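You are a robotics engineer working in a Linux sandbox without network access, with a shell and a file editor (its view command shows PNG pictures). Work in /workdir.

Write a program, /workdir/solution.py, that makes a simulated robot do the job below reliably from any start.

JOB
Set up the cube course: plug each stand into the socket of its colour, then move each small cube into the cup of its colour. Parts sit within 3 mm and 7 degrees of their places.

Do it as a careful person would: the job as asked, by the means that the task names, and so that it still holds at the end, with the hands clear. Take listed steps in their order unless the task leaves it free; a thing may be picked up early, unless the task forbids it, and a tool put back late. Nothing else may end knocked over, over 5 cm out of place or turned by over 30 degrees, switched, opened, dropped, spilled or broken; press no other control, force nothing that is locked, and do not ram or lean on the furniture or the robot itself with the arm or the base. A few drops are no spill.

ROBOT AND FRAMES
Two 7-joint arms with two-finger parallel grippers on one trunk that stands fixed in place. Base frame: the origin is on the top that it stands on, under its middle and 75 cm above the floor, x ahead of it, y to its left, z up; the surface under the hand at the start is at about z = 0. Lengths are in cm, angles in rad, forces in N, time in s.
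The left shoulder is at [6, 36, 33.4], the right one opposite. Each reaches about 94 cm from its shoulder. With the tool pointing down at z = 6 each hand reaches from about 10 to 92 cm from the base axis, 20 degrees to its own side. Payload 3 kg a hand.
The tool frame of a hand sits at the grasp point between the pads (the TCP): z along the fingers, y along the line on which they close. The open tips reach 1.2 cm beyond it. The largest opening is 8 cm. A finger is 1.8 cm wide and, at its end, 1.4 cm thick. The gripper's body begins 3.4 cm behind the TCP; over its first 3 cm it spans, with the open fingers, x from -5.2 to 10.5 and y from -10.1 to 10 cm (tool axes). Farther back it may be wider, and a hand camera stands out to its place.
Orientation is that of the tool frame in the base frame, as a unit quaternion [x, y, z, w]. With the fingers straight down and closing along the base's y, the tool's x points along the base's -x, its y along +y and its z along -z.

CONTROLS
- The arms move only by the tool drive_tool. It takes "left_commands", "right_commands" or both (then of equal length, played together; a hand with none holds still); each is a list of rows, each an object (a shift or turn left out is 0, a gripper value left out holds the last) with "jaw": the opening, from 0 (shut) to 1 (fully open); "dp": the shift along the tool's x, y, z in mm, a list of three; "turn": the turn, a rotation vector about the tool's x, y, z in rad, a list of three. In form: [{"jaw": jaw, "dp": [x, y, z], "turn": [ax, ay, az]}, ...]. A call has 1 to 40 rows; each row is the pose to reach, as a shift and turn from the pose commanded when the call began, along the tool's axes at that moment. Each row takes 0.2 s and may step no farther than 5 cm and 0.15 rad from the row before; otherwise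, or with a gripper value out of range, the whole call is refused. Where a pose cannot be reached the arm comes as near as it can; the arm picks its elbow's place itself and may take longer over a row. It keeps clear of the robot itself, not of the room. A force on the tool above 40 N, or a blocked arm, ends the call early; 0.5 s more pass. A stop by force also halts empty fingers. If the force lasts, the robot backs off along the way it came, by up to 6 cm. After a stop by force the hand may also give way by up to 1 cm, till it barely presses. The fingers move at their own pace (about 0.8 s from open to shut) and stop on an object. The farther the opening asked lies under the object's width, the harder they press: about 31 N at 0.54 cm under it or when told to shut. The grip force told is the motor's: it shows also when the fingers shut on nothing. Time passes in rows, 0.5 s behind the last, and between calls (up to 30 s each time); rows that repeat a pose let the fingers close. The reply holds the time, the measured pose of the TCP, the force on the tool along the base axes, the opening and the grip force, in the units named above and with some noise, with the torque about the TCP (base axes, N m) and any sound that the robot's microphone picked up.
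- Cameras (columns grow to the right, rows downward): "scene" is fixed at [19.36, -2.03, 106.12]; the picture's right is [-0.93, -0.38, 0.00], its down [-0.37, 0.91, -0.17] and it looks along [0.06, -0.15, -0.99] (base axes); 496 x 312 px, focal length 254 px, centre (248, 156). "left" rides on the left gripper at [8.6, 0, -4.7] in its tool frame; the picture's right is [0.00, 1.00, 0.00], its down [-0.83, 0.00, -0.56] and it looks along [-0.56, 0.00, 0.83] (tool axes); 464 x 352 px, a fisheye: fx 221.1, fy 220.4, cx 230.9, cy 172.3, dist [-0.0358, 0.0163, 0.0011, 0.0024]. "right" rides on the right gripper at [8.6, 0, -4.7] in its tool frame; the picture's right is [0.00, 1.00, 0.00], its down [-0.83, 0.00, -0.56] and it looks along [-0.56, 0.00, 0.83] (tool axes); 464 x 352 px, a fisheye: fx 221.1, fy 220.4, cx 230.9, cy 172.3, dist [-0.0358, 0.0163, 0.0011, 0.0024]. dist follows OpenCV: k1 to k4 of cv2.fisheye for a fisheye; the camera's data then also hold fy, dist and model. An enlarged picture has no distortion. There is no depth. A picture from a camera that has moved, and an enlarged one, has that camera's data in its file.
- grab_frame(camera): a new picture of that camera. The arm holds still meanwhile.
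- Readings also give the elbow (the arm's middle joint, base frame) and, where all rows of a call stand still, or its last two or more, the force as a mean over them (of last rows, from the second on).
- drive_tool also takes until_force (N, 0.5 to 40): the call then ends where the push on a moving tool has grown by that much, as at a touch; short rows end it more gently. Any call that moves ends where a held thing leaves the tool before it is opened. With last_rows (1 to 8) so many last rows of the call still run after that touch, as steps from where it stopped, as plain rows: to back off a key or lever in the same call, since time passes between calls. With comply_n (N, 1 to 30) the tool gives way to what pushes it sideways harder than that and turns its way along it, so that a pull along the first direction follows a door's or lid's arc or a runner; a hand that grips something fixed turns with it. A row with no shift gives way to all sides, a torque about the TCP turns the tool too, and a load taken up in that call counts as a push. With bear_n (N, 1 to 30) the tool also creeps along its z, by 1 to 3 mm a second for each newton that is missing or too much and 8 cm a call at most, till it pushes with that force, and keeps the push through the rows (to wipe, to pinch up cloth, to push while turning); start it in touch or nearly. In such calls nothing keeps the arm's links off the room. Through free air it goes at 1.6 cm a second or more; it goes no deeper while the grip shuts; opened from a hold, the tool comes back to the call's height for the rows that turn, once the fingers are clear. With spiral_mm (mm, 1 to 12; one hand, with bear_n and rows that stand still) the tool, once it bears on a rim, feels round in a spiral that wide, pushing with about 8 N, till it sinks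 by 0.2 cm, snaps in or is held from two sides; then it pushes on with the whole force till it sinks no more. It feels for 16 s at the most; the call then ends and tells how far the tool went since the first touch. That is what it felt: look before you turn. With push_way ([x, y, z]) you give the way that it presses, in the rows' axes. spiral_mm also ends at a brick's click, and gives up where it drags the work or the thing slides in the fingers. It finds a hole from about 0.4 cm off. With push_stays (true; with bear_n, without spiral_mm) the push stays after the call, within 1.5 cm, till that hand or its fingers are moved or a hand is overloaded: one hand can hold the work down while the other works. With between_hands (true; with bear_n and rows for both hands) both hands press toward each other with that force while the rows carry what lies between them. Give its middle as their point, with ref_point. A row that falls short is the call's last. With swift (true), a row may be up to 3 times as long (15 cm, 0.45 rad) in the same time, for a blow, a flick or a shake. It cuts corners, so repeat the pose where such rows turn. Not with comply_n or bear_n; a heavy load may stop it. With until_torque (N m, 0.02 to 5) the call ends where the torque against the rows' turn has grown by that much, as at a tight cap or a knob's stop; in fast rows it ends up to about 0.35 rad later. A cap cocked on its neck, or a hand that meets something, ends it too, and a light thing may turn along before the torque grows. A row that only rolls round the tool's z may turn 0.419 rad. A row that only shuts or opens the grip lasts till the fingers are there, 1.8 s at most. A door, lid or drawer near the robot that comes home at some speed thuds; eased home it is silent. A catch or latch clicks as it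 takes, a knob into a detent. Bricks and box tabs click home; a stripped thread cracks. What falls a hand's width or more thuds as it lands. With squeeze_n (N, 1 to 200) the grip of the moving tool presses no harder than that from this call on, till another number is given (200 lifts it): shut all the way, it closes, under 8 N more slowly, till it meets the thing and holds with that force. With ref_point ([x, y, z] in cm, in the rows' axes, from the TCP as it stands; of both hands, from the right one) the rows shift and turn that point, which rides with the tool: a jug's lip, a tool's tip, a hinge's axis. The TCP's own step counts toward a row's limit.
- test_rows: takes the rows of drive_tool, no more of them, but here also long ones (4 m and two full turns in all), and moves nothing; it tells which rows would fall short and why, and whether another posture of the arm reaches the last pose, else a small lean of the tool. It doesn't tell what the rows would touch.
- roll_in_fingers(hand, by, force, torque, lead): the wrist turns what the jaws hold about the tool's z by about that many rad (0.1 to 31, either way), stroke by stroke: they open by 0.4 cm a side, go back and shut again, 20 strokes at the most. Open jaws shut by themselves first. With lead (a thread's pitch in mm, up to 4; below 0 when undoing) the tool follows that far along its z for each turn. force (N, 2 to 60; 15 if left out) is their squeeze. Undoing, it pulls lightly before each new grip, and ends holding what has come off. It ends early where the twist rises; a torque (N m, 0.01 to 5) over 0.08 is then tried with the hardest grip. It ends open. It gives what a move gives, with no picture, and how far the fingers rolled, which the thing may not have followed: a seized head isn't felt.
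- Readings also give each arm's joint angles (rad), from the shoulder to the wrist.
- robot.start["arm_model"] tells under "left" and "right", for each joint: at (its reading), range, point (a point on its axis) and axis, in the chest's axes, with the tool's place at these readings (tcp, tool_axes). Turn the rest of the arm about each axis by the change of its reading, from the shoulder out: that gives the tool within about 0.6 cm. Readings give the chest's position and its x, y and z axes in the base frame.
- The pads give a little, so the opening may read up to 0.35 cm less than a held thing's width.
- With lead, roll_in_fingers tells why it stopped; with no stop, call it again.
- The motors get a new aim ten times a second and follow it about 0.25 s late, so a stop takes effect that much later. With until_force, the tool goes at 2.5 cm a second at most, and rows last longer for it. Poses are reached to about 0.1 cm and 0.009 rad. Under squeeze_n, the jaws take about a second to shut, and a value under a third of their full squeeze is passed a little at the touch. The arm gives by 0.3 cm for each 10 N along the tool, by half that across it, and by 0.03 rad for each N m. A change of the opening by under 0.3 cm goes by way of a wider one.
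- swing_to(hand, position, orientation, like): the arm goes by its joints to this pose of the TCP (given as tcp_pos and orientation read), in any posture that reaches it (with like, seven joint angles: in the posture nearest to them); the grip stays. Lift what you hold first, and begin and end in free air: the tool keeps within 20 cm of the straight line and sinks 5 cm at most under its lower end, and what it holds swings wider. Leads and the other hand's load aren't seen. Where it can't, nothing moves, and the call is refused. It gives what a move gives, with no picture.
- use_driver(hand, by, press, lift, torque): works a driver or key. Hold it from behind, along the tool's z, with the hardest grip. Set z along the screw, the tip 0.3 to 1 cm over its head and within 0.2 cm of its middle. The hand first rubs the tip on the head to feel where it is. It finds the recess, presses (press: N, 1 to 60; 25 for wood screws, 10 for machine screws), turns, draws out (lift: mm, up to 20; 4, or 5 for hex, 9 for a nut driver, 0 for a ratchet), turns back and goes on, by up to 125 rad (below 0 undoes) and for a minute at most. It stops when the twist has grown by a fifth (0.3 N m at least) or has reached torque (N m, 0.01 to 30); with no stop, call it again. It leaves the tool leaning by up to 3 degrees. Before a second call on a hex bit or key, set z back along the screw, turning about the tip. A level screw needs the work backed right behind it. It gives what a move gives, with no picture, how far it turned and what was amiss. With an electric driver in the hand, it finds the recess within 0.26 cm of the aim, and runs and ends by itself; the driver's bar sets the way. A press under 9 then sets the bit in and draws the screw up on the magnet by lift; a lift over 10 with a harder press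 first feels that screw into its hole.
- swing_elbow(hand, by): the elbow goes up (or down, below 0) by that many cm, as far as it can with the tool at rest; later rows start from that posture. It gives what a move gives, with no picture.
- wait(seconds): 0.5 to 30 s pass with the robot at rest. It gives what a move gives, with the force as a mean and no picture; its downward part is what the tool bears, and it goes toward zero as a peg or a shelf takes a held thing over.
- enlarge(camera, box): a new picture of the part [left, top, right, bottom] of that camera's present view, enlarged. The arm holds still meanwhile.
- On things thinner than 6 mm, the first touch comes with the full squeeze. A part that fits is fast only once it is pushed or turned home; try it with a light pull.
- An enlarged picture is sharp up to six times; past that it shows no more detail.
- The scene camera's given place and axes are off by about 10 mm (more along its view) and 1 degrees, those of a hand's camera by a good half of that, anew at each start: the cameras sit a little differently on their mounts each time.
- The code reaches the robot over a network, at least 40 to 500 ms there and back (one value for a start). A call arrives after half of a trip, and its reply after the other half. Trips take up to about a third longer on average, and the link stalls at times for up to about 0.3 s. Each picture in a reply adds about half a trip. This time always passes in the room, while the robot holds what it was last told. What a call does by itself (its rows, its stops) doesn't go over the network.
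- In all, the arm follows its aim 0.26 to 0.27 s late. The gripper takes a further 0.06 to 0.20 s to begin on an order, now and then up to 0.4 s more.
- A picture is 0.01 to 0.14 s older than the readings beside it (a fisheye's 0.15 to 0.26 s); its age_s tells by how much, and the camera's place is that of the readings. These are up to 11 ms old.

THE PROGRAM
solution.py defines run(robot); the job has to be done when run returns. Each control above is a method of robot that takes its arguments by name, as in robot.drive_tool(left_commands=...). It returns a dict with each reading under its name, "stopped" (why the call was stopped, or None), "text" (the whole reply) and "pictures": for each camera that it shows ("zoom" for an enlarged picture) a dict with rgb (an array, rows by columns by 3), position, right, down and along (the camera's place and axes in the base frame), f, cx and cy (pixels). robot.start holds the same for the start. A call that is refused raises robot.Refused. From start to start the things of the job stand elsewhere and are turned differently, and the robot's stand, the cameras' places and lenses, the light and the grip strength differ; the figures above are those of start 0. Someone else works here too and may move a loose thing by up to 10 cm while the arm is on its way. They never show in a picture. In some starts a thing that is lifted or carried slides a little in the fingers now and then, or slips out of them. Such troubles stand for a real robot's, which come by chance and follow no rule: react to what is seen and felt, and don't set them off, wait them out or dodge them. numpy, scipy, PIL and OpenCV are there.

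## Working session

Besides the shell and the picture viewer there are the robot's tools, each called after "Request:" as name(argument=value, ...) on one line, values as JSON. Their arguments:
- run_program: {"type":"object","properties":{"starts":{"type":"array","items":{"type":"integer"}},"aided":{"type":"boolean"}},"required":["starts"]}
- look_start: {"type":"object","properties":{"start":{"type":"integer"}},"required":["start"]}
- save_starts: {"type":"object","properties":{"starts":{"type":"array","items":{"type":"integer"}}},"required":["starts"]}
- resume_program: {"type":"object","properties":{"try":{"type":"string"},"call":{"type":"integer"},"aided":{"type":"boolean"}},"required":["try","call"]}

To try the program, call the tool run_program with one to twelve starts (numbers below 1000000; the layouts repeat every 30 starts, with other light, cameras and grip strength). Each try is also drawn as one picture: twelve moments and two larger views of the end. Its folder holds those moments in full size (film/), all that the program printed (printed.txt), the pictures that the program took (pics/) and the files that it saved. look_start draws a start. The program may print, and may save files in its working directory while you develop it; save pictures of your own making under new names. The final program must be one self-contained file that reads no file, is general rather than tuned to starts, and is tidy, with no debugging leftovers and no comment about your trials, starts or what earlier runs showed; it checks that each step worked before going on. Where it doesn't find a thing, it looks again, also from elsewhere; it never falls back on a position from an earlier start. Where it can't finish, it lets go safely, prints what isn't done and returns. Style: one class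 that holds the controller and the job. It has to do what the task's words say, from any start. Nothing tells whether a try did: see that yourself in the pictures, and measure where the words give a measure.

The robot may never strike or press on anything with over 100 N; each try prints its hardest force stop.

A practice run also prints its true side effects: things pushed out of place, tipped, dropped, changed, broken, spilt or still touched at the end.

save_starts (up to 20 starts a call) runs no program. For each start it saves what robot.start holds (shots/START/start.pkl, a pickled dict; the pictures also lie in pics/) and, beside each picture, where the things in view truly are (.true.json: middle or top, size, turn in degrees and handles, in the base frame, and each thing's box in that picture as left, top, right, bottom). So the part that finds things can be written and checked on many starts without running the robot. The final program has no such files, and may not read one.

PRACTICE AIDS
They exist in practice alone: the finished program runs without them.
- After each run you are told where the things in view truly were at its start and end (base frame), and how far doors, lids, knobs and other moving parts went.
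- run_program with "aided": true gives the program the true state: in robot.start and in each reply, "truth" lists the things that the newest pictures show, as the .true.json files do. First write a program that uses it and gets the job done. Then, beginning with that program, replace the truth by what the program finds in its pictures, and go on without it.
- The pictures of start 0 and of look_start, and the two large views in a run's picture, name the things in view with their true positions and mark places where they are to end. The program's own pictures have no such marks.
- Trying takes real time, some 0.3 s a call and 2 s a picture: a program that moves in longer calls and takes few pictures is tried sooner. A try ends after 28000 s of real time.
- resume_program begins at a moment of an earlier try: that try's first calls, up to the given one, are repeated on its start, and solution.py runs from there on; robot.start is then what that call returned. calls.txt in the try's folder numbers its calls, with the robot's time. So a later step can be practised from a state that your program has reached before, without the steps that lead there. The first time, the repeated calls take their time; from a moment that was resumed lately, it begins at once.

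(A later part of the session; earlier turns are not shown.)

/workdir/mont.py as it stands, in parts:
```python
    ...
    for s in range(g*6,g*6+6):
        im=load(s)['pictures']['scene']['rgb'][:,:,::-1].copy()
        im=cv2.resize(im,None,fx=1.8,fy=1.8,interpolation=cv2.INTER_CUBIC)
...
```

View /workdir/v/m0.png

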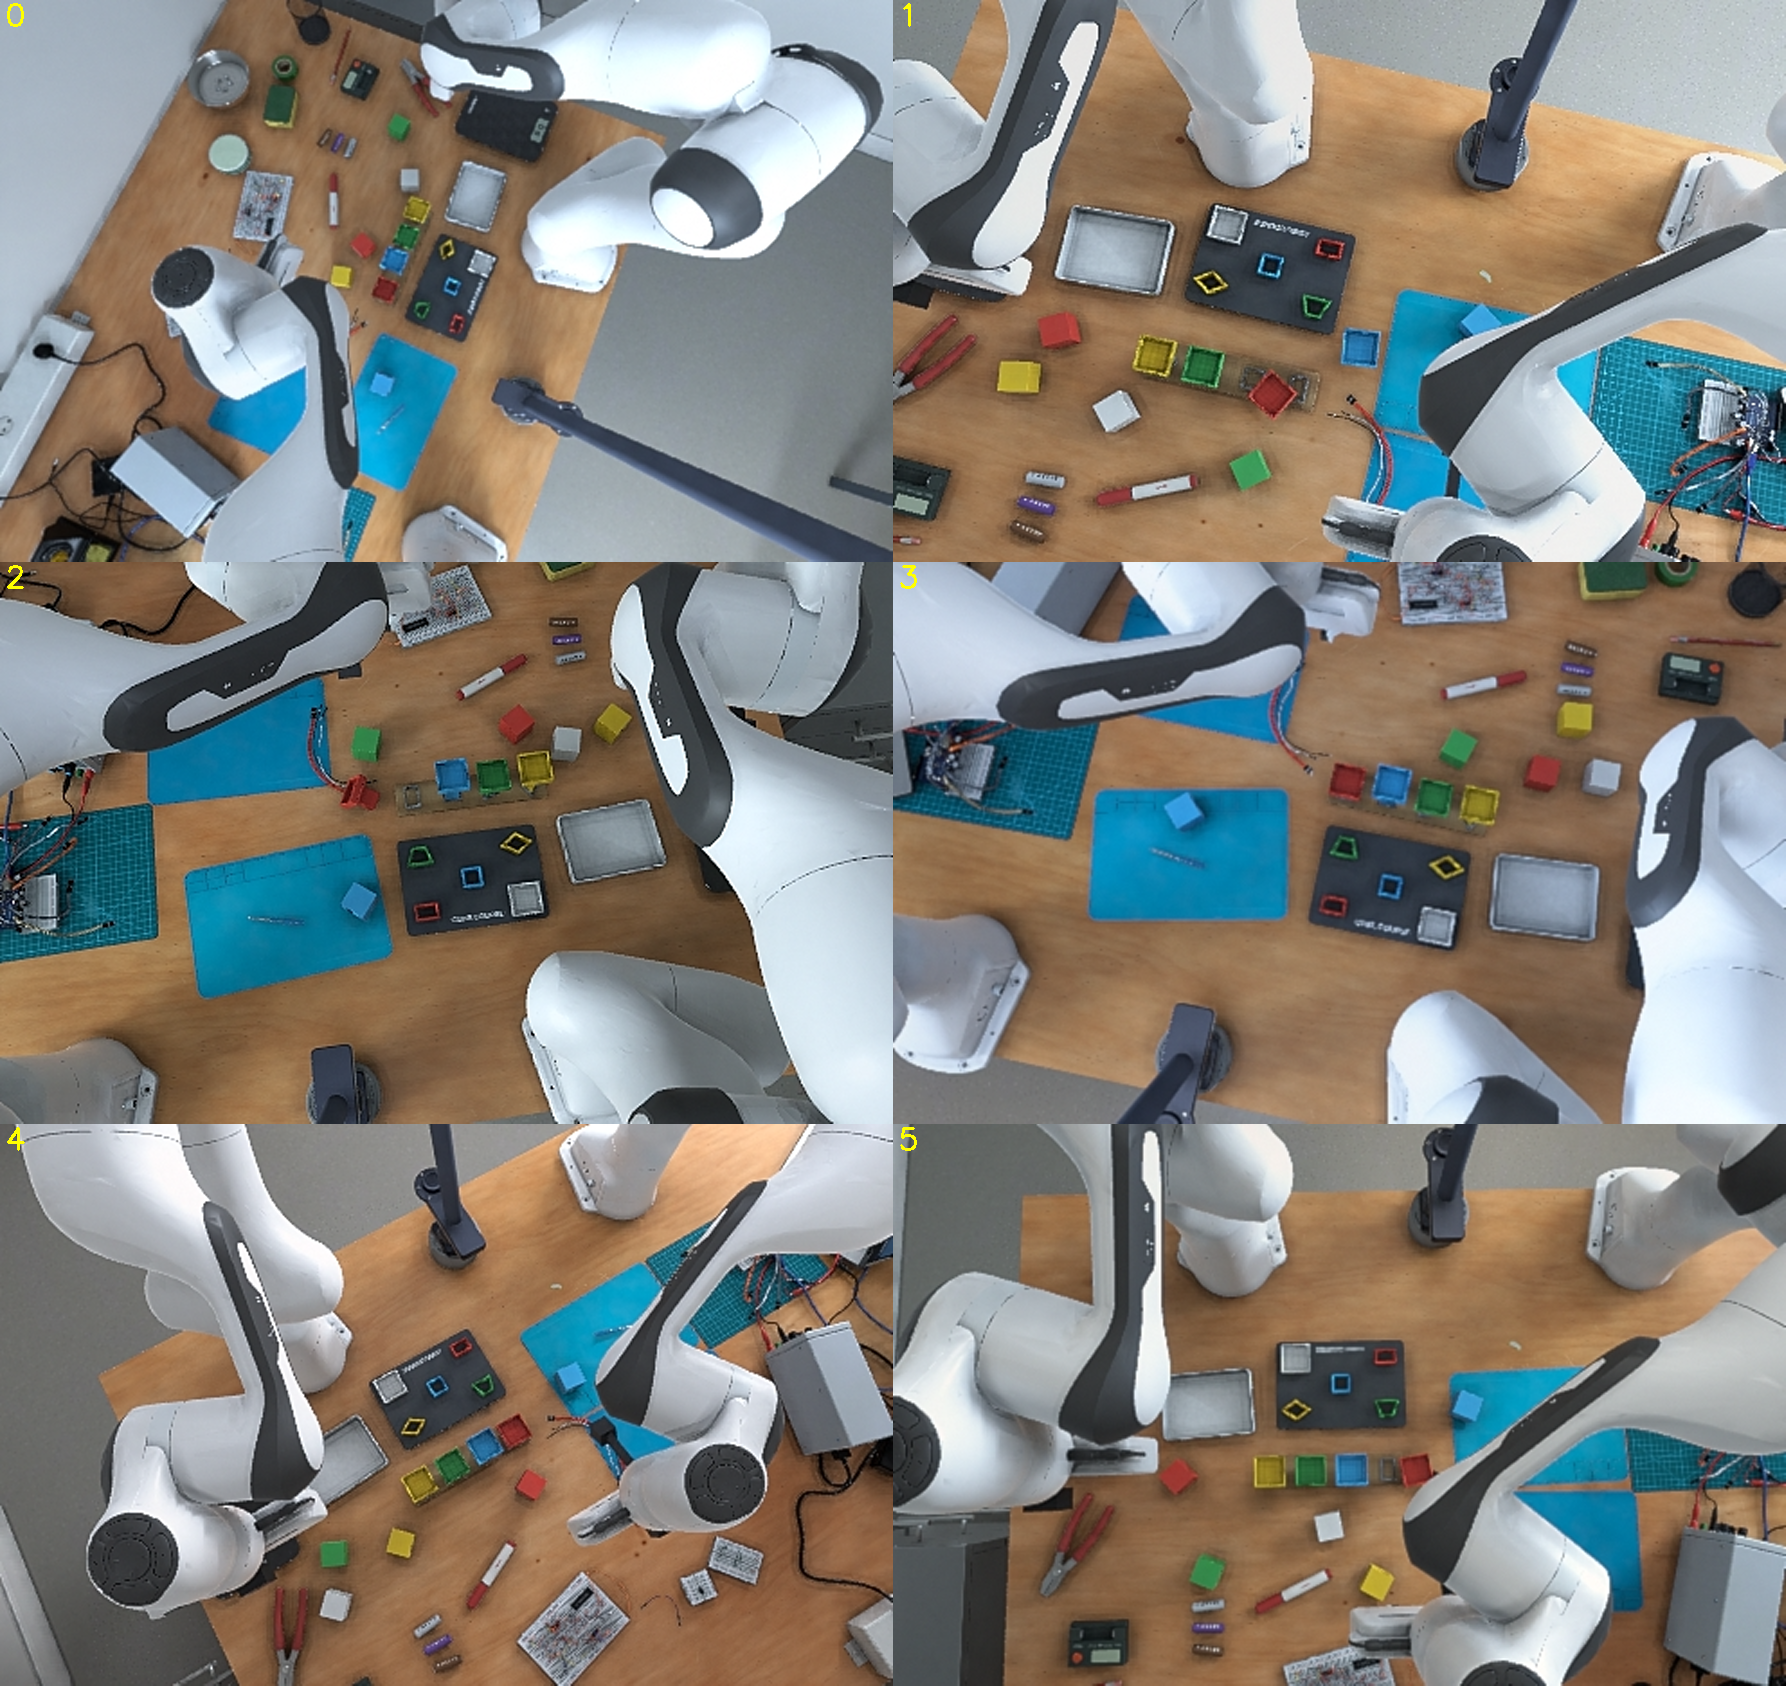

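```bash
cd /workdir; cat > common.py <<'E'
import pickle,json,numpy as np,cv2
def load(s): return pickle.load(open(f'/workdir/shots/{s}/start.pkl','rb'))
def truth(s):
    T={}
    for c in ('scene','left','right'):
        for t in json.load(open(f'/workdir/shots/{s}/pics/000_{c}.true.json'))['things']:
            T.setdefault((t['name'],tuple(t['centre'])),t)
    return list(T.values())
def project(p,P):
    P=np.asarray(P,float); d=P-np.asarray(p['position'])
    x=d@np.asarray(p['right']);y=d@np.asarray(p['down']);z=d@np.asarray(p['along'])
    if p.get('model')=='fisheye':
        r=np.hypot(x,y);th=np.arctan2(r,z);k=p['dist']
        td=th*(1+k[0]*th**2+k[1]*th**4+k[2]*th**6+k[3]*th**8);s=td/np.maximum(r,1e-9)
        return np.stack([p['cx']+p['f']*x*s,p['cy']+p['fy']*y*s],-1)
    return np.stack([p['cx']+p['f']*x/z,p['cy']+p.get('fy',p['f'])*y/z],-1)
def ortho(p,x0,x1,y0,y1,z,ppc):
    X,Y=np.meshgrid(np.arange(x1,x0,-1/ppc),np.arange(y1,y0,-1/ppc),indexing='ij')
    uv=project(p,np.stack([X,Y,np.full_like(X,z)],-1)).astype(np.float32)
    return cv2.remap(p['rgb'],uv[...,0],uv[...,1],cv2.INTER_CUBIC)
E
python3 - <<'E'
import sys; sys.path.insert(0,'/workdir')
from common import *
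for g in range(2):
    ims=[]
    for s in range(g*15,g*15+15):
        im=ortho(load(s)['pictures']['scene'],10,70,-65,30,1,6.3)[:,:,::-1].copy()
        cv2.putText(im,str(s),(5,25),0,1,(0,255,255),2); ims.append(im)
    cv2.imwrite(f'/workdir/v/o{g}.png',np.vstack([np.hstack(ims[i:i+3]) for i in range(0,15,3)]))
E
```

```text
(no output)
```

View /workdir/v/o0.png

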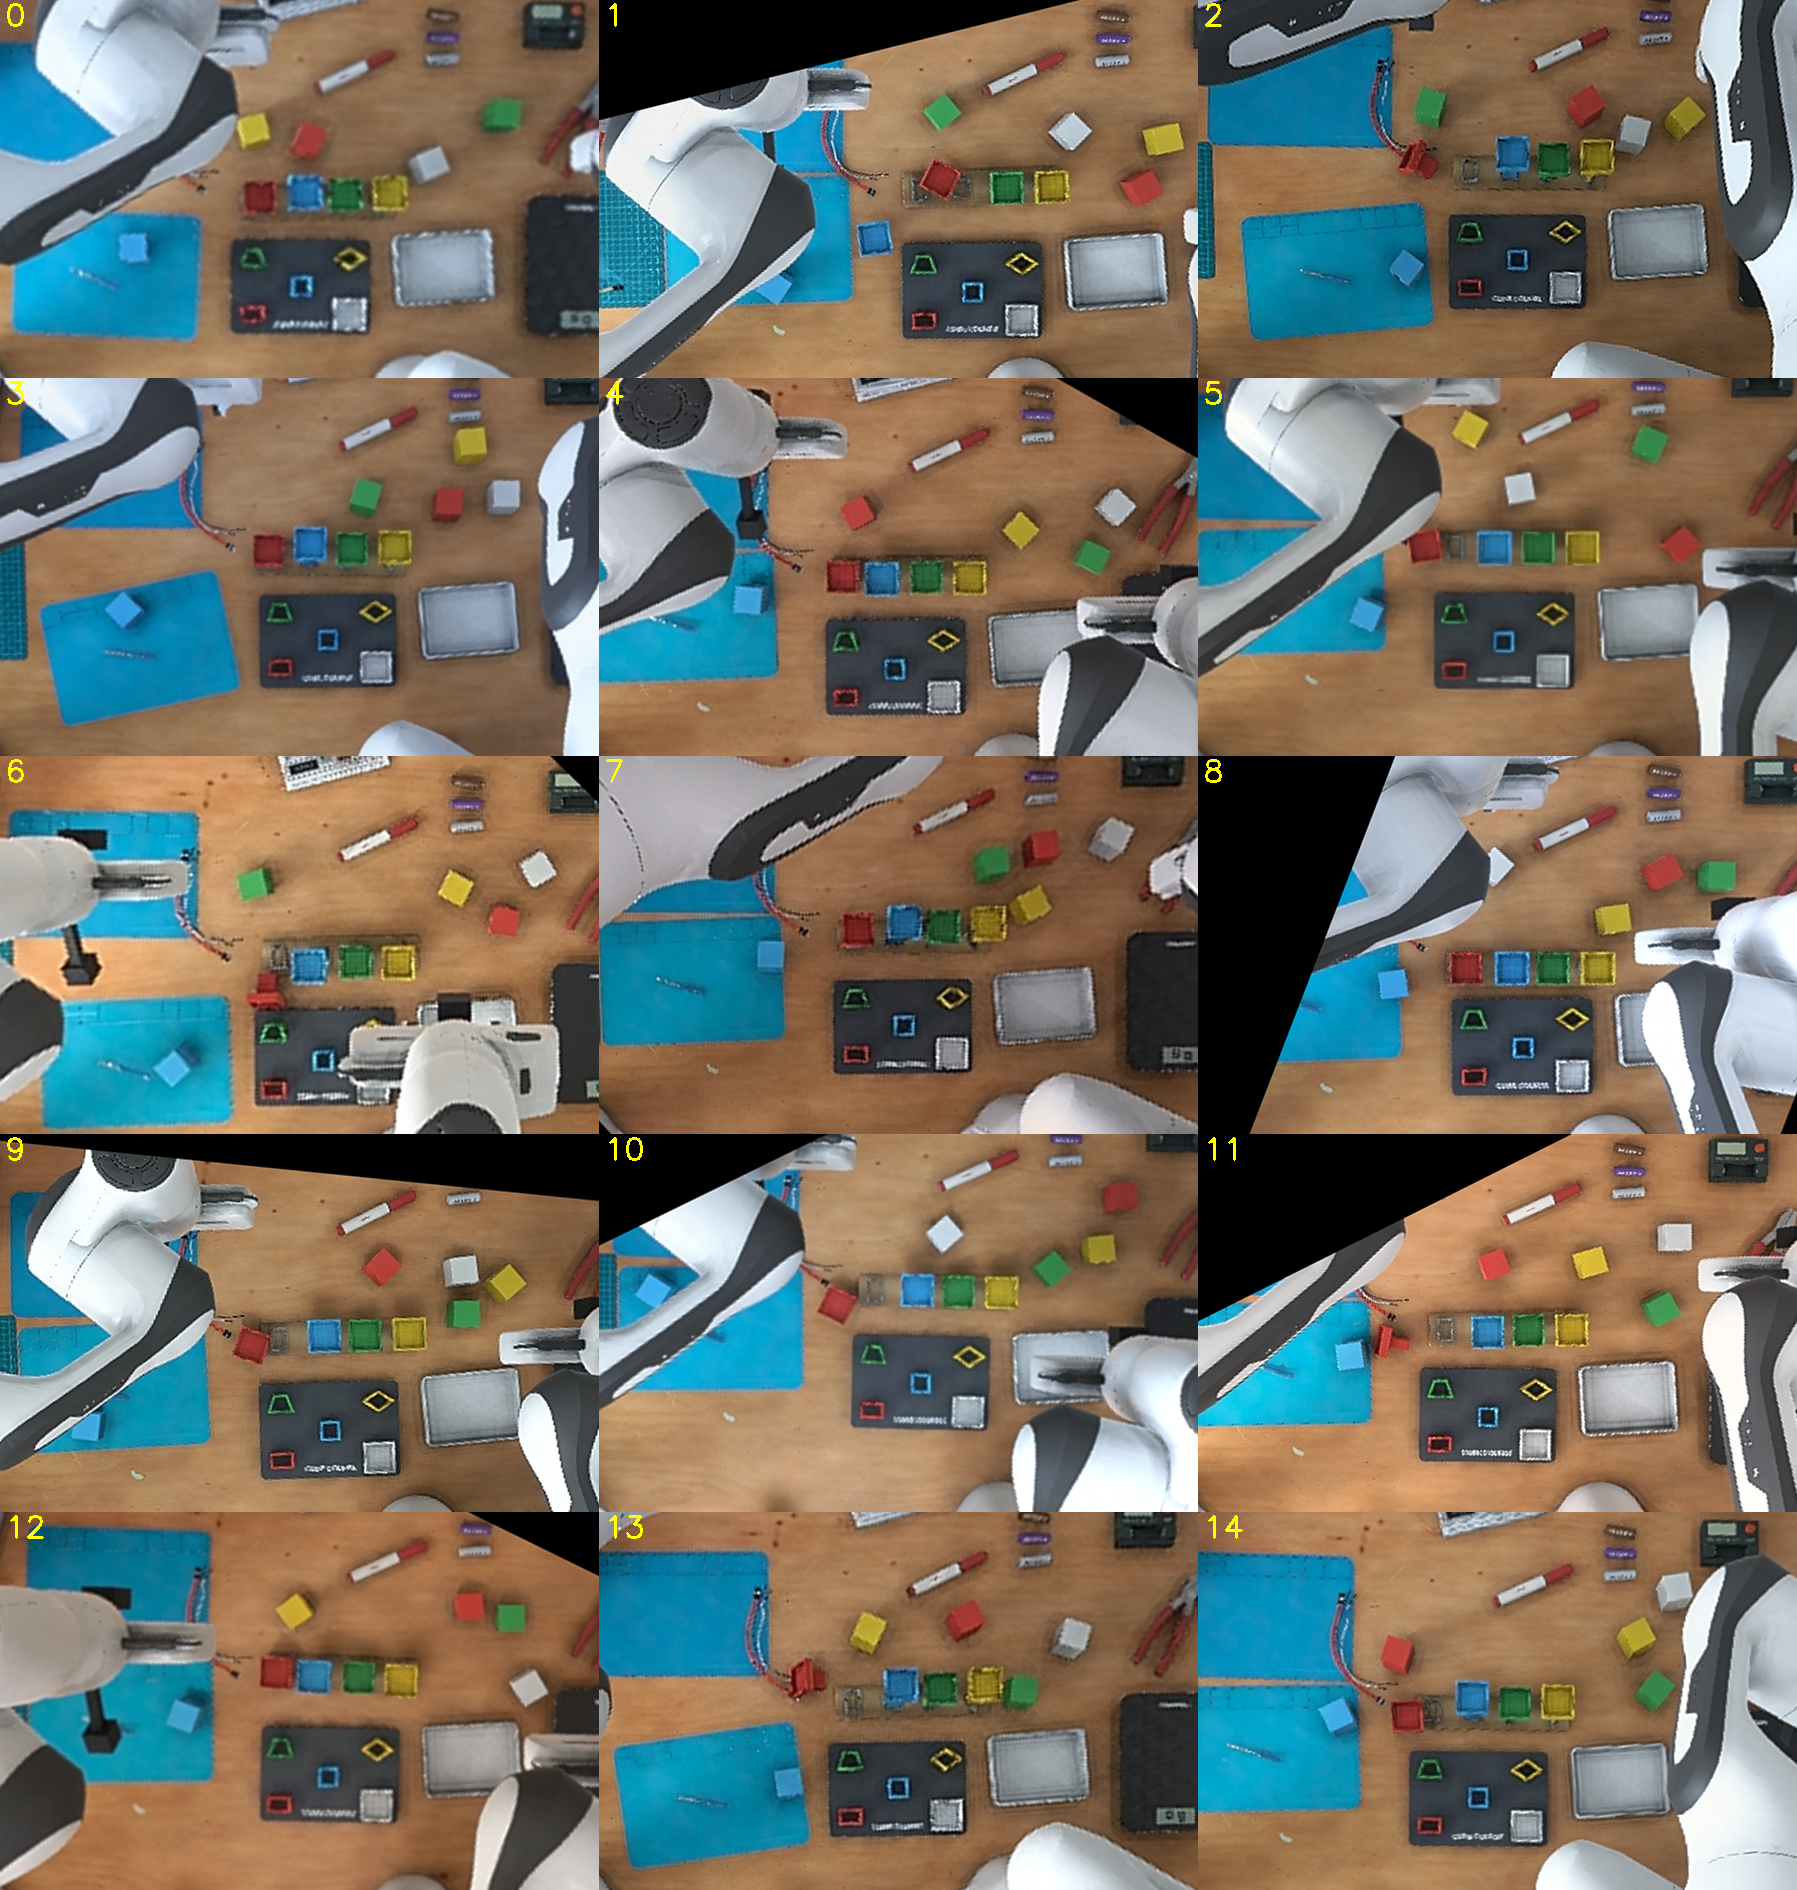

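View /workdir/v/o1.png

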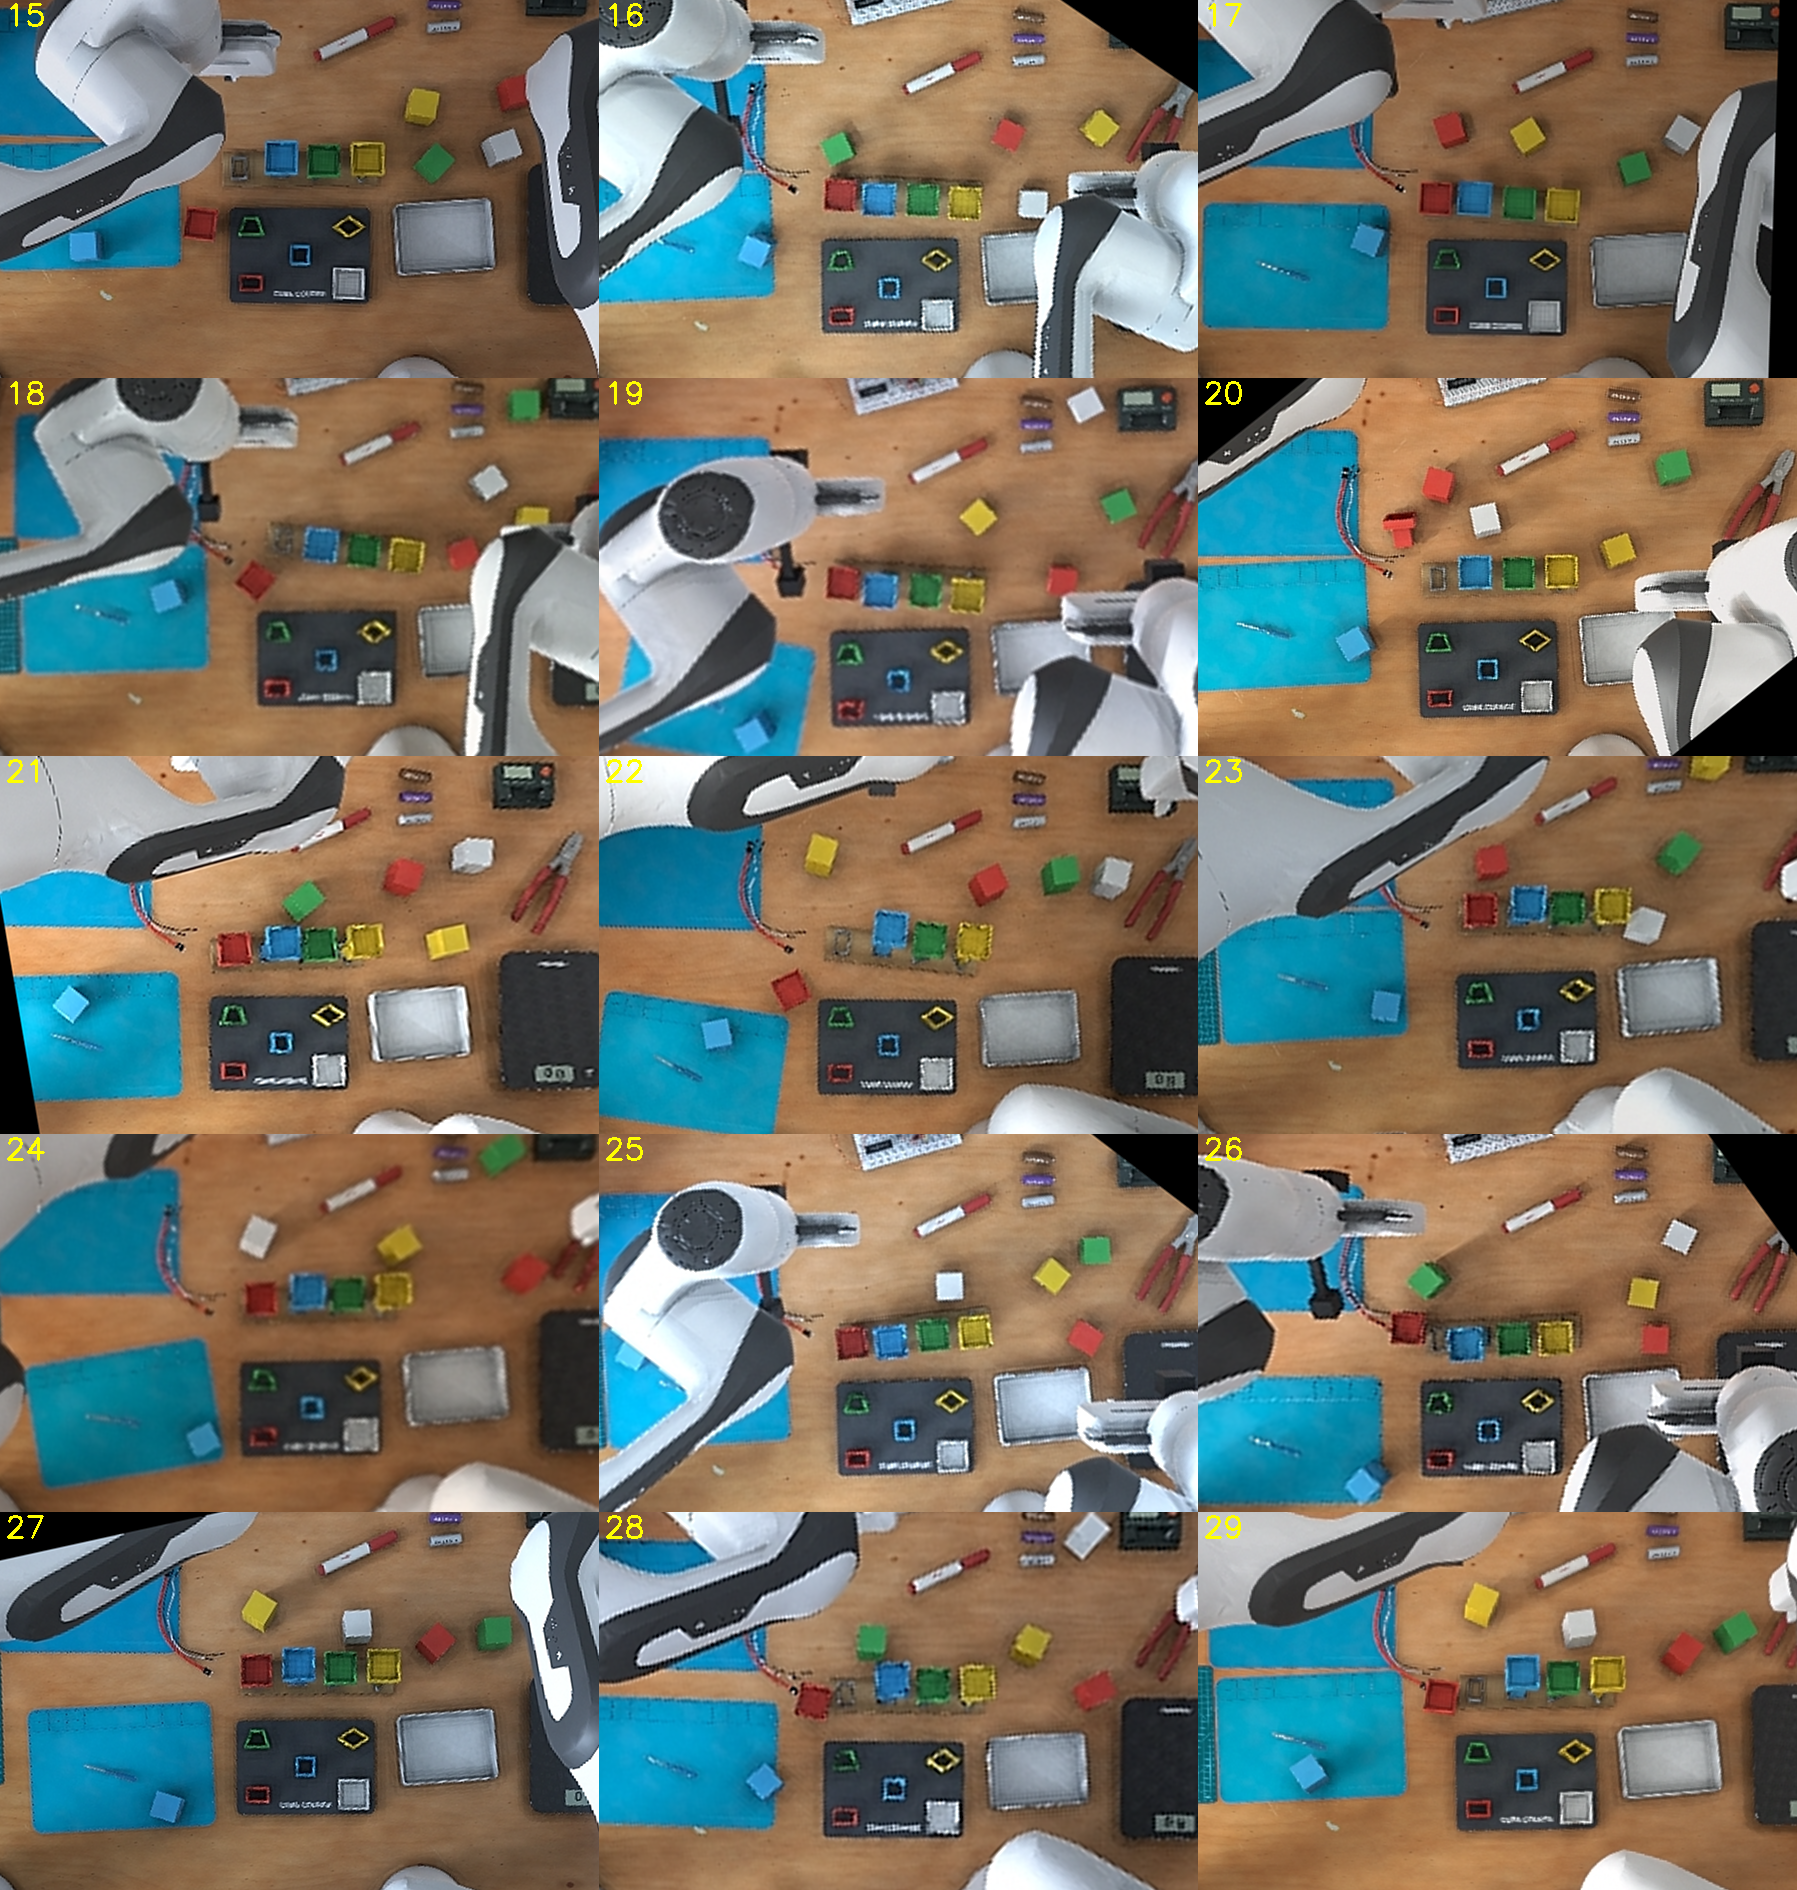

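```bash
cd /workdir; cat > base.py <<'E'
import numpy as np, cv2, pickle
from scipy.spatial.transform import Rotation as Rot
DOWN=np.diag([-1.,1.,-1.])
def Rz(a): return Rot.from_euler('z',a,degrees=True).as_matrix()
def Ry(a): return Rot.from_euler('y',a,degrees=True).as_matrix()
def Rx(a): return Rot.from_euler('x',a,degrees=True).as_matrix()
class B:
    def __init__(s,robot):
        s.r=robot; s.last=robot.start; s.n=0
        s.cmd={h:s.pose(h) for h in ('left','right')}
        s.shots=[]
    def pose(s,h): return np.array(s.last[h+'_tcp_pos'],float),Rot.from_quat(s.last[h+'_orientation']).as_matrix()
    def rows(s,h,p,R,step=4.,jaw=None,ang=0.13):
        p0,R0=s.cmd[h]; dp=R0.T@(np.array(p,float)-p0); rv=Rot.from_matrix(R0.T@R).as_rotvec()
        n=max(1,int(np.ceil(max(np.linalg.norm(dp)/step,np.linalg.norm(rv)/ang))))
        rows=[{'dp':list(dp*10*i/n),'turn':list(rv*i/n)} for i in range(1,n+1)]
        if jaw is not None:
            for r in rows: r['jaw']=jaw
        return rows
    def go(s,h,p,R,step=4.,jaw=None,hold=1,**kw):
        rows=s.rows(h,p,R,step,jaw); rows+=[rows[-1]]*hold
        s.last=s.r.drive_tool(**{h+'_commands':rows},**kw)
        q,Q=s.pose(h); e=np.linalg.norm(q-p); ea=Rot.from_matrix(Q.T@R).magnitude()
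        s.cmd[h]=(np.array(p,float),R) if not s.last['stopped'] and e<.5 and ea<.03 else (q,Q)
        print('go',h,np.round(p,2),'->',q,'ea %.3f'%ea,s.last['stopped'],s.last[h+'_joint angles'],'F',s.last[h+'_contact_force'],'w',s.last[h+'_grip_width'],'t',s.last['t'],list(s.last.get('pictures',{})))
        return s.last
    def snap(s,cam,box=None,tag=''):
        r=s.r.grab_frame(camera=cam) if box is None else s.r.enlarge(camera=cam,box=box)
        p=r['pictures'][cam if box is None else 'zoom']
        s.shots.append((tag,cam,p,{k:v for k,v in r.items() if k not in('pictures',)}))
        pickle.dump(s.shots,open('shots.pkl','wb'))
        return p
E
cat > e1.py <<'E'
def run(robot):
    b=B(robot)
    b.go('left',[35,40,35],DOWN)
    print(b.last['text'])
    b.snap('scene')
    p=b.snap('scene',[150,100,350,250]); print({k:(v if k!='rgb' else v.shape) for k,v in p.items()})
    for t in ([27,-28,8],[22,-28,8],[21,-29,5],[19,-29,5]):
      for y in (0,90,-90,180):
        p0,R0=b.cmd['right']
        r=robot.test_rows(right_commands=[{'dp':list(10*R0.T@(np.array(t)-p0)),'turn':list(Rot.from_matrix(R0.T@Rz(y)@DOWN).as_rotvec())}])
        print(t,y,r['text'][:300])
    b.go('right',[36,-20,18],DOWN)
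    b.snap('right')
    p=b.snap('right',[130,20,330,170]); print({k:(v if k!='rgb' else v.shape) for k,v in p.items()})
    b.go('right',[34,-20,14],Ry(25)@DOWN)
    b.snap('right')
    b.snap('right',[80,40,380,270])
    b.go('right',[40,-28,14],DOWN)
    b.snap('right')
    b.snap('right',[80,40,380,270])
    b.go('right',[43,-8,12],DOWN)
    b.snap('right')
    b.snap('right',[150,100,310,220])
E
cat base.py e1.py > solution.py
```

```text
(no output)
```

Request:
run_program(starts=[2])

```text
start 2: the program ran to its end; ended at 13 s after 31 calls; force stops 0; side effects: none; picture: runs/004_start2/film.png
truly, at the start (base frame, cm): small cube middle [48.9, -40.8, 2.0], turned -15.0 degrees; cube stand middle [44.4, -7.1, 1.8], turned -25.0 degrees; small cube middle [53.3, -33.5, 2.0], turned 33.0 degrees; cube stand middle [43.5, -21.3, 4.8], turned -90.0 degrees; small blue cube middle [27.5, -5.0, 2.2], turned 142.0 degrees; cube stand middle [43.5, -27.7, 3.6], turned 180.0 degrees; small cube middle [53.1, -8.8, 2.0], turned 162.0 degrees; cube stand middle [43.5, -34.1, 4.2], turned 0.0 degrees; small cube middle [51.4, -49.0, 2.0], turned 132.0 degrees; white jumper wire middle [52.1, -2.1, 0.3]; black jumper wire middle [52.3, -2.0, 0.3]; spare ribbon cable middle [51.5, -1.2, 0.3]; four-way jumper socket middle [60.7, -0.5, 0.3], turned -10.0 degrees; cube tray middle [32.0, -45.0, 1.0], turned -86.0 degrees; link wire middle [75.2, -14.9, 1.7]; stand holder middle [43.5, -24.5, 0.7], turned -90.0 degrees
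truly, at the end (base frame, cm): small cube middle [48.9, -40.8, 2.0], turned -15.0 degrees; cube stand middle [44.4, -7.1, 1.8], turned -25.0 degrees; small cube middle [53.3, -33.5, 2.0], turned 33.0 degrees; cube stand middle [43.5, -21.3, 4.8], turned -90.0 degrees; small blue cube middle [27.5, -5.0, 2.2], turned 142.0 degrees; cube stand middle [43.5, -27.7, 3.6], turned 180.0 degrees; small cube middle [53.1, -8.8, 2.0], turned 162.0 degrees; cube stand middle [43.5, -34.1, 4.2], turned 0.0 degrees; small cube middle [51.4, -49.0, 2.0], turned 132.0 degrees; jumper pin middle [47.3, -8.8, 0.1], turned -86.0 degrees; white jumper wire middle [52.1, -2.1, 0.3]; spare ribbon cable middle [51.5, -1.2, 0.3]; black jumper wire middle [52.3, -2.0, 0.3]; stand holder middle [43.5, -24.5, 0.7], turned -90.0 degrees; four-way jumper socket middle [60.7, -0.5, 0.3], turned -10.0 degrees; course plate middle [29.0, -22.5, 1.3], turned -90.0 degrees
truly, parts that move: coarse current knob turns from 0 (shut) to 270 (open) degrees: 27 at the start, 27 to 27 on the way, 27 at the end
 right hand would fall short: row 1 (row 1: the arm would meet the robot's body; short by 21.6 cm and 0.0 rad; no clear posture reaches the last pose from here; it does with the tool turned by [0.0, 0.524, 0.0] rad about the base axes)
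[21, -29, 5] 90 right hand would fall short: row 1 (row 1: the arm would meet the robot's body; short by 20.9 cm and 0.82 rad; no clear posture reaches the last pose from here)
[21, -29, 5] -90 right hand would fall short: row 1 (row 1: the arm would meet the robot's body; short by 21.7 cm and 0.855 rad; no clear posture reaches the last pose from here; it does with the tool turned by [-0.367, 0.367, 0.0] rad about the base axes)
[21, -29, 5] 180 right hand would fall short: row 1 (row 1: the arm would meet the robot's body; short by 20.8 cm and 1.623 rad; another posture of the arm reaches the last pose)
[19, -29, 5] 0 right hand would fall short: row 1 (row 1: the arm would meet the robot's body; short by 23.3 cm and 0.0 rad; no clear posture reaches the last pose from here)
[19, -29, 5] 90 right hand would fall short: row 1 (row 1: the arm would meet the robot's body; short by 22.3 cm and 0.855 rad; no clear posture reaches the last pose from here)
[19, -29, 5] -90 right hand would fall short: row 1 (row 1: the arm would meet the robot's body; short by 23.3 cm and 0.89 rad; no clear posture reaches the last pose from here)
[19, -29, 5] 180 right hand would fall short: row 1 (row 1: the arm would meet the robot's body; short by 22.3 cm and 1.693 rad; no clear posture reaches the last pose from here; it does with the tool turned by [-0.192, 0.192, 0.0] rad about the base axes)
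go right [ 36 -20  18] -> [ 35.89 -20.05  18.11] ea 0.002 None [0.066, -0.396, 0.494, 2.894, 0.316, 0.625, 0.269] F [-1.0, 0.4, -0.6] w 8.03 t 7.3 []
{'position': array([ 27.31, -19.99,  22.85]), 'right': array([-2.e-04,  1.e+00, -6.e-04]), 'down': array([8.267e-01, 5.000e-04, 5.627e-01]), 'along': array([ 5.627e-01, -4.000e-04, -8.267e-01]), 'f': 380.0, 'cx': 234.3, 'cy': 411.4, 'age_s': 0.229, 'rgb': (464, 464, 3)}
go right [ 34 -20  14] -> [ 34.01 -19.99  14.01] ea 0.004 None [0.007, -0.082, 0.44, 2.693, 0.267, 0.944, 0.232] F [0.7, -0.1, 0.4] w 8.03 t 9.3 []
go right [ 40 -28  14] -> [ 39.93 -27.96  14.03] ea 0.003 None [-0.086, -0.195, 0.358, 2.885, 0.162, 0.445, 0.119] F [-0.2, 0.4, 0.2] w 8.03 t 11.1 []
go right [43 -8 12] -> [43.03 -7.98 11.91] ea 0.003 None [0.091, 0.187, 0.529, 2.517, -0.204, 0.473, 0.794] F [0.5, 0.8, 0.6] w 8.03 t 13.2 []
```

```bash
cd /workdir; ls runs/004_start2 runs/004_start2/pics; cut -c1-330 runs/004_start2/printed.txt | head -34; cat > sheet.py <<'E'
import sys,pickle,numpy as np,cv2
def sheet(ims,out,cols=3,W=600):
    ims=[cv2.resize(i,(W,int(W*i.shape[0]/i.shape[1])),interpolation=cv2.INTER_CUBIC) for i in ims]
    rows=[]
    for k in range(0,len(ims),cols):
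        r=ims[k:k+cols];h=max(i.shape[0] for i in r)
        r=[cv2.copyMakeBorder(i,0,h-i.shape[0],0,0,0) for i in r]+[np.zeros((h,W,3),np.uint8)]*(cols-len(r))
        rows.append(np.hstack(r))
    cv2.imwrite(out,np.vstack(rows)[:,:,::-1])
if __name__=='__main__':
    S=pickle.load(open(sys.argv[1]+'/shots.pkl','rb'))
    idx=eval(sys.argv[2]) if len(sys.argv)>2 else range(len(S))
    sheet([S[i][2]['rgb'] for i in idx],'v/s.png',int(sys.argv[3]) if len(sys.argv)>3 else 3,int(sys.argv[4]) if len(sys.argv)>4 else 600)
E
python3 sheet.py runs/004_start2 'range(1,10)'
```

```text
runs/004_start2:
calls.txt
film
film.png
pics
printed.txt
shots.pkl
solution.py

runs/004_start2/pics:
000_left.json
000_left.png
000_right.json
000_right.png
000_scene.json
000_scene.png
002_scene.json
002_scene.png
003_zoom.json
003_zoom.png
021_right.json
021_right.png
022_zoom.json
022_zoom.png
025_right.json
025_right.png
026_zoom.json
026_zoom.png
028_right.json
028_right.png
029_zoom.json
029_zoom.png
031_right.json
031_right.png
032_zoom.json
032_zoom.png
go left [35 40 35] -> [34.96 40.14 35.04] ea 0.003 None [0.253, -0.911, -0.337, 2.749, -0.276, 1.285, 0.12] F [0.5, 0.2, -0.8] w 8.02 t 3.6 []
t: 3.6
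left_tcp_pos: [34.96, 40.14, 35.04]
left_orientation: [0.001, 1.0, -0.001, 0.0]
left_contact_force: [0.5, 0.2, -0.8]
left_moment: [0.0, 0.02, 0.02]
left_grip_width: 8.02
left_grasp_force: 0.1
left_joint angles: [0.253, -0.911, -0.337, 2.749, -0.276, 1.285, 0.12]
left_elbow: [-12.89, 43.57, 58.72]
right_tcp_pos: [41.13, -47.47, 34.62]
right_orientation: [0.0, 1.0, 0.0, 0.0]
right_contact_force: [-0.2, 0.0, -0.2]
right_moment: [0.03, 0.01, 0.01]
right_grip_width: 8.03
right_grasp_force: 0.1
right_joint angles: [-0.314, -0.567, -0.002, 2.587, -0.002, 1.124, -0.314]
right_elbow: [-3.62, -33.05, 64.64]
left joints allow a turn about the tool's z of: [4.538, -3.142]
chest position: [-0.01, -0.01, 33.39]
chest axes: [[1.0, 0.0001, 0.0], [-0.0001, 1.0, 0.0], [0.0, 0.0, 1.0]]
{'position': array([  8.61, -14.04,  99.31]), 'right': array([-0.1345, -0.9909,  0.    ]), 'down': array([-0.9574,  0.1299, -0.2578]), 'along': array([ 0.2555, -0.0347, -0.9662]), 'f': 754.6, 'cx': 243.8, 'cy': 116.5, 'age_s': 0.048, 'rgb': (312, 496, 3)}
[27, -28, 8] 0 right hand would fall short: row 1 (row 1: the arm would meet the robot's body; short by 13.7 cm and 0.0 rad; another posture of the arm reaches the last pose)
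[27, -28, 8] 90 right hand would fall short: row 1 (row 1: the arm would meet the robot's body; short by 14.0 cm and 0.611 rad; another posture of the arm reaches the last pose)
[27, -28, 8] -90 right hand would fall short: row 1 (row 1: the arm would meet the robot's body; short by 13.6 cm and 0.593 rad; another posture of the arm reaches the last pose)
[27, -28, 8] 180 right hand would fall short: row 1 (row 1: the arm would meet the robot's body; short by 13.9 cm and 1.222 rad; another posture of the arm reaches the last pose)
[22, -28, 8] 0 right hand would fall short: row 1 (row 1: the arm would meet the robot's body; short by 19.3 cm and 0.0 rad; no clear posture reaches the last pose from here; it does with the tool turned by [-0.192, 0.192, 0.0] rad about the base axes)
[22, -28, 8] 90 right hand would fall short: row 1 (row 1: the arm would meet the robot's body; short by 18.3 cm and 0.75 rad; no clear posture reaches the last pose from here; it does with the tool turned by [-0.524, 0.0, 0.0] rad about the base axes)
[22, -28, 8] -90 right hand would fall short: row 1 (row 1: the arm would meet the robot's body; short by 19.2 cm and 0.785 rad; no clear posture reaches the last pose from here; it does with the tool turned by [0.0, 0.524, 0.0] rad about the base axes)
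[22, -28, 8] 180 right hand would fall short: row 1 (row 1: the arm would meet the robot's body; short by 18.3 cm and 1.501 rad; another posture of the arm reaches the last pose)
[21, -29, 5] 0 right hand would fall short: row 1 (row 1: the arm would meet the robot's body; short by 21.6 cm and 0.0 rad; no clear posture reaches the last pose from here; it does with the tool turned by [0.0, 0.524, 0.0] rad about the base axes)
[21, -29, 5] 90 right hand would fall short: row 1 (row 1: the arm would meet the robot's body; short by 20.9 cm and 0.82 rad; no clear posture reaches the last pose from here)
[21, -29, 5] -90 right hand would fall short: row 1 (row 1: the arm would meet the robot's body; short by 21.7 cm and 0.855 rad; no clear posture reaches the last pose from here; it does with the tool turned by [-0.367, 0.367, 0.0] rad about the base axes)
[21, -29, 5] 180 right hand would fall short: row 1 (row 1: the arm would meet the robot's body; short by 20.8 cm and 1.623 rad; another posture of the arm reaches the last pose)
```

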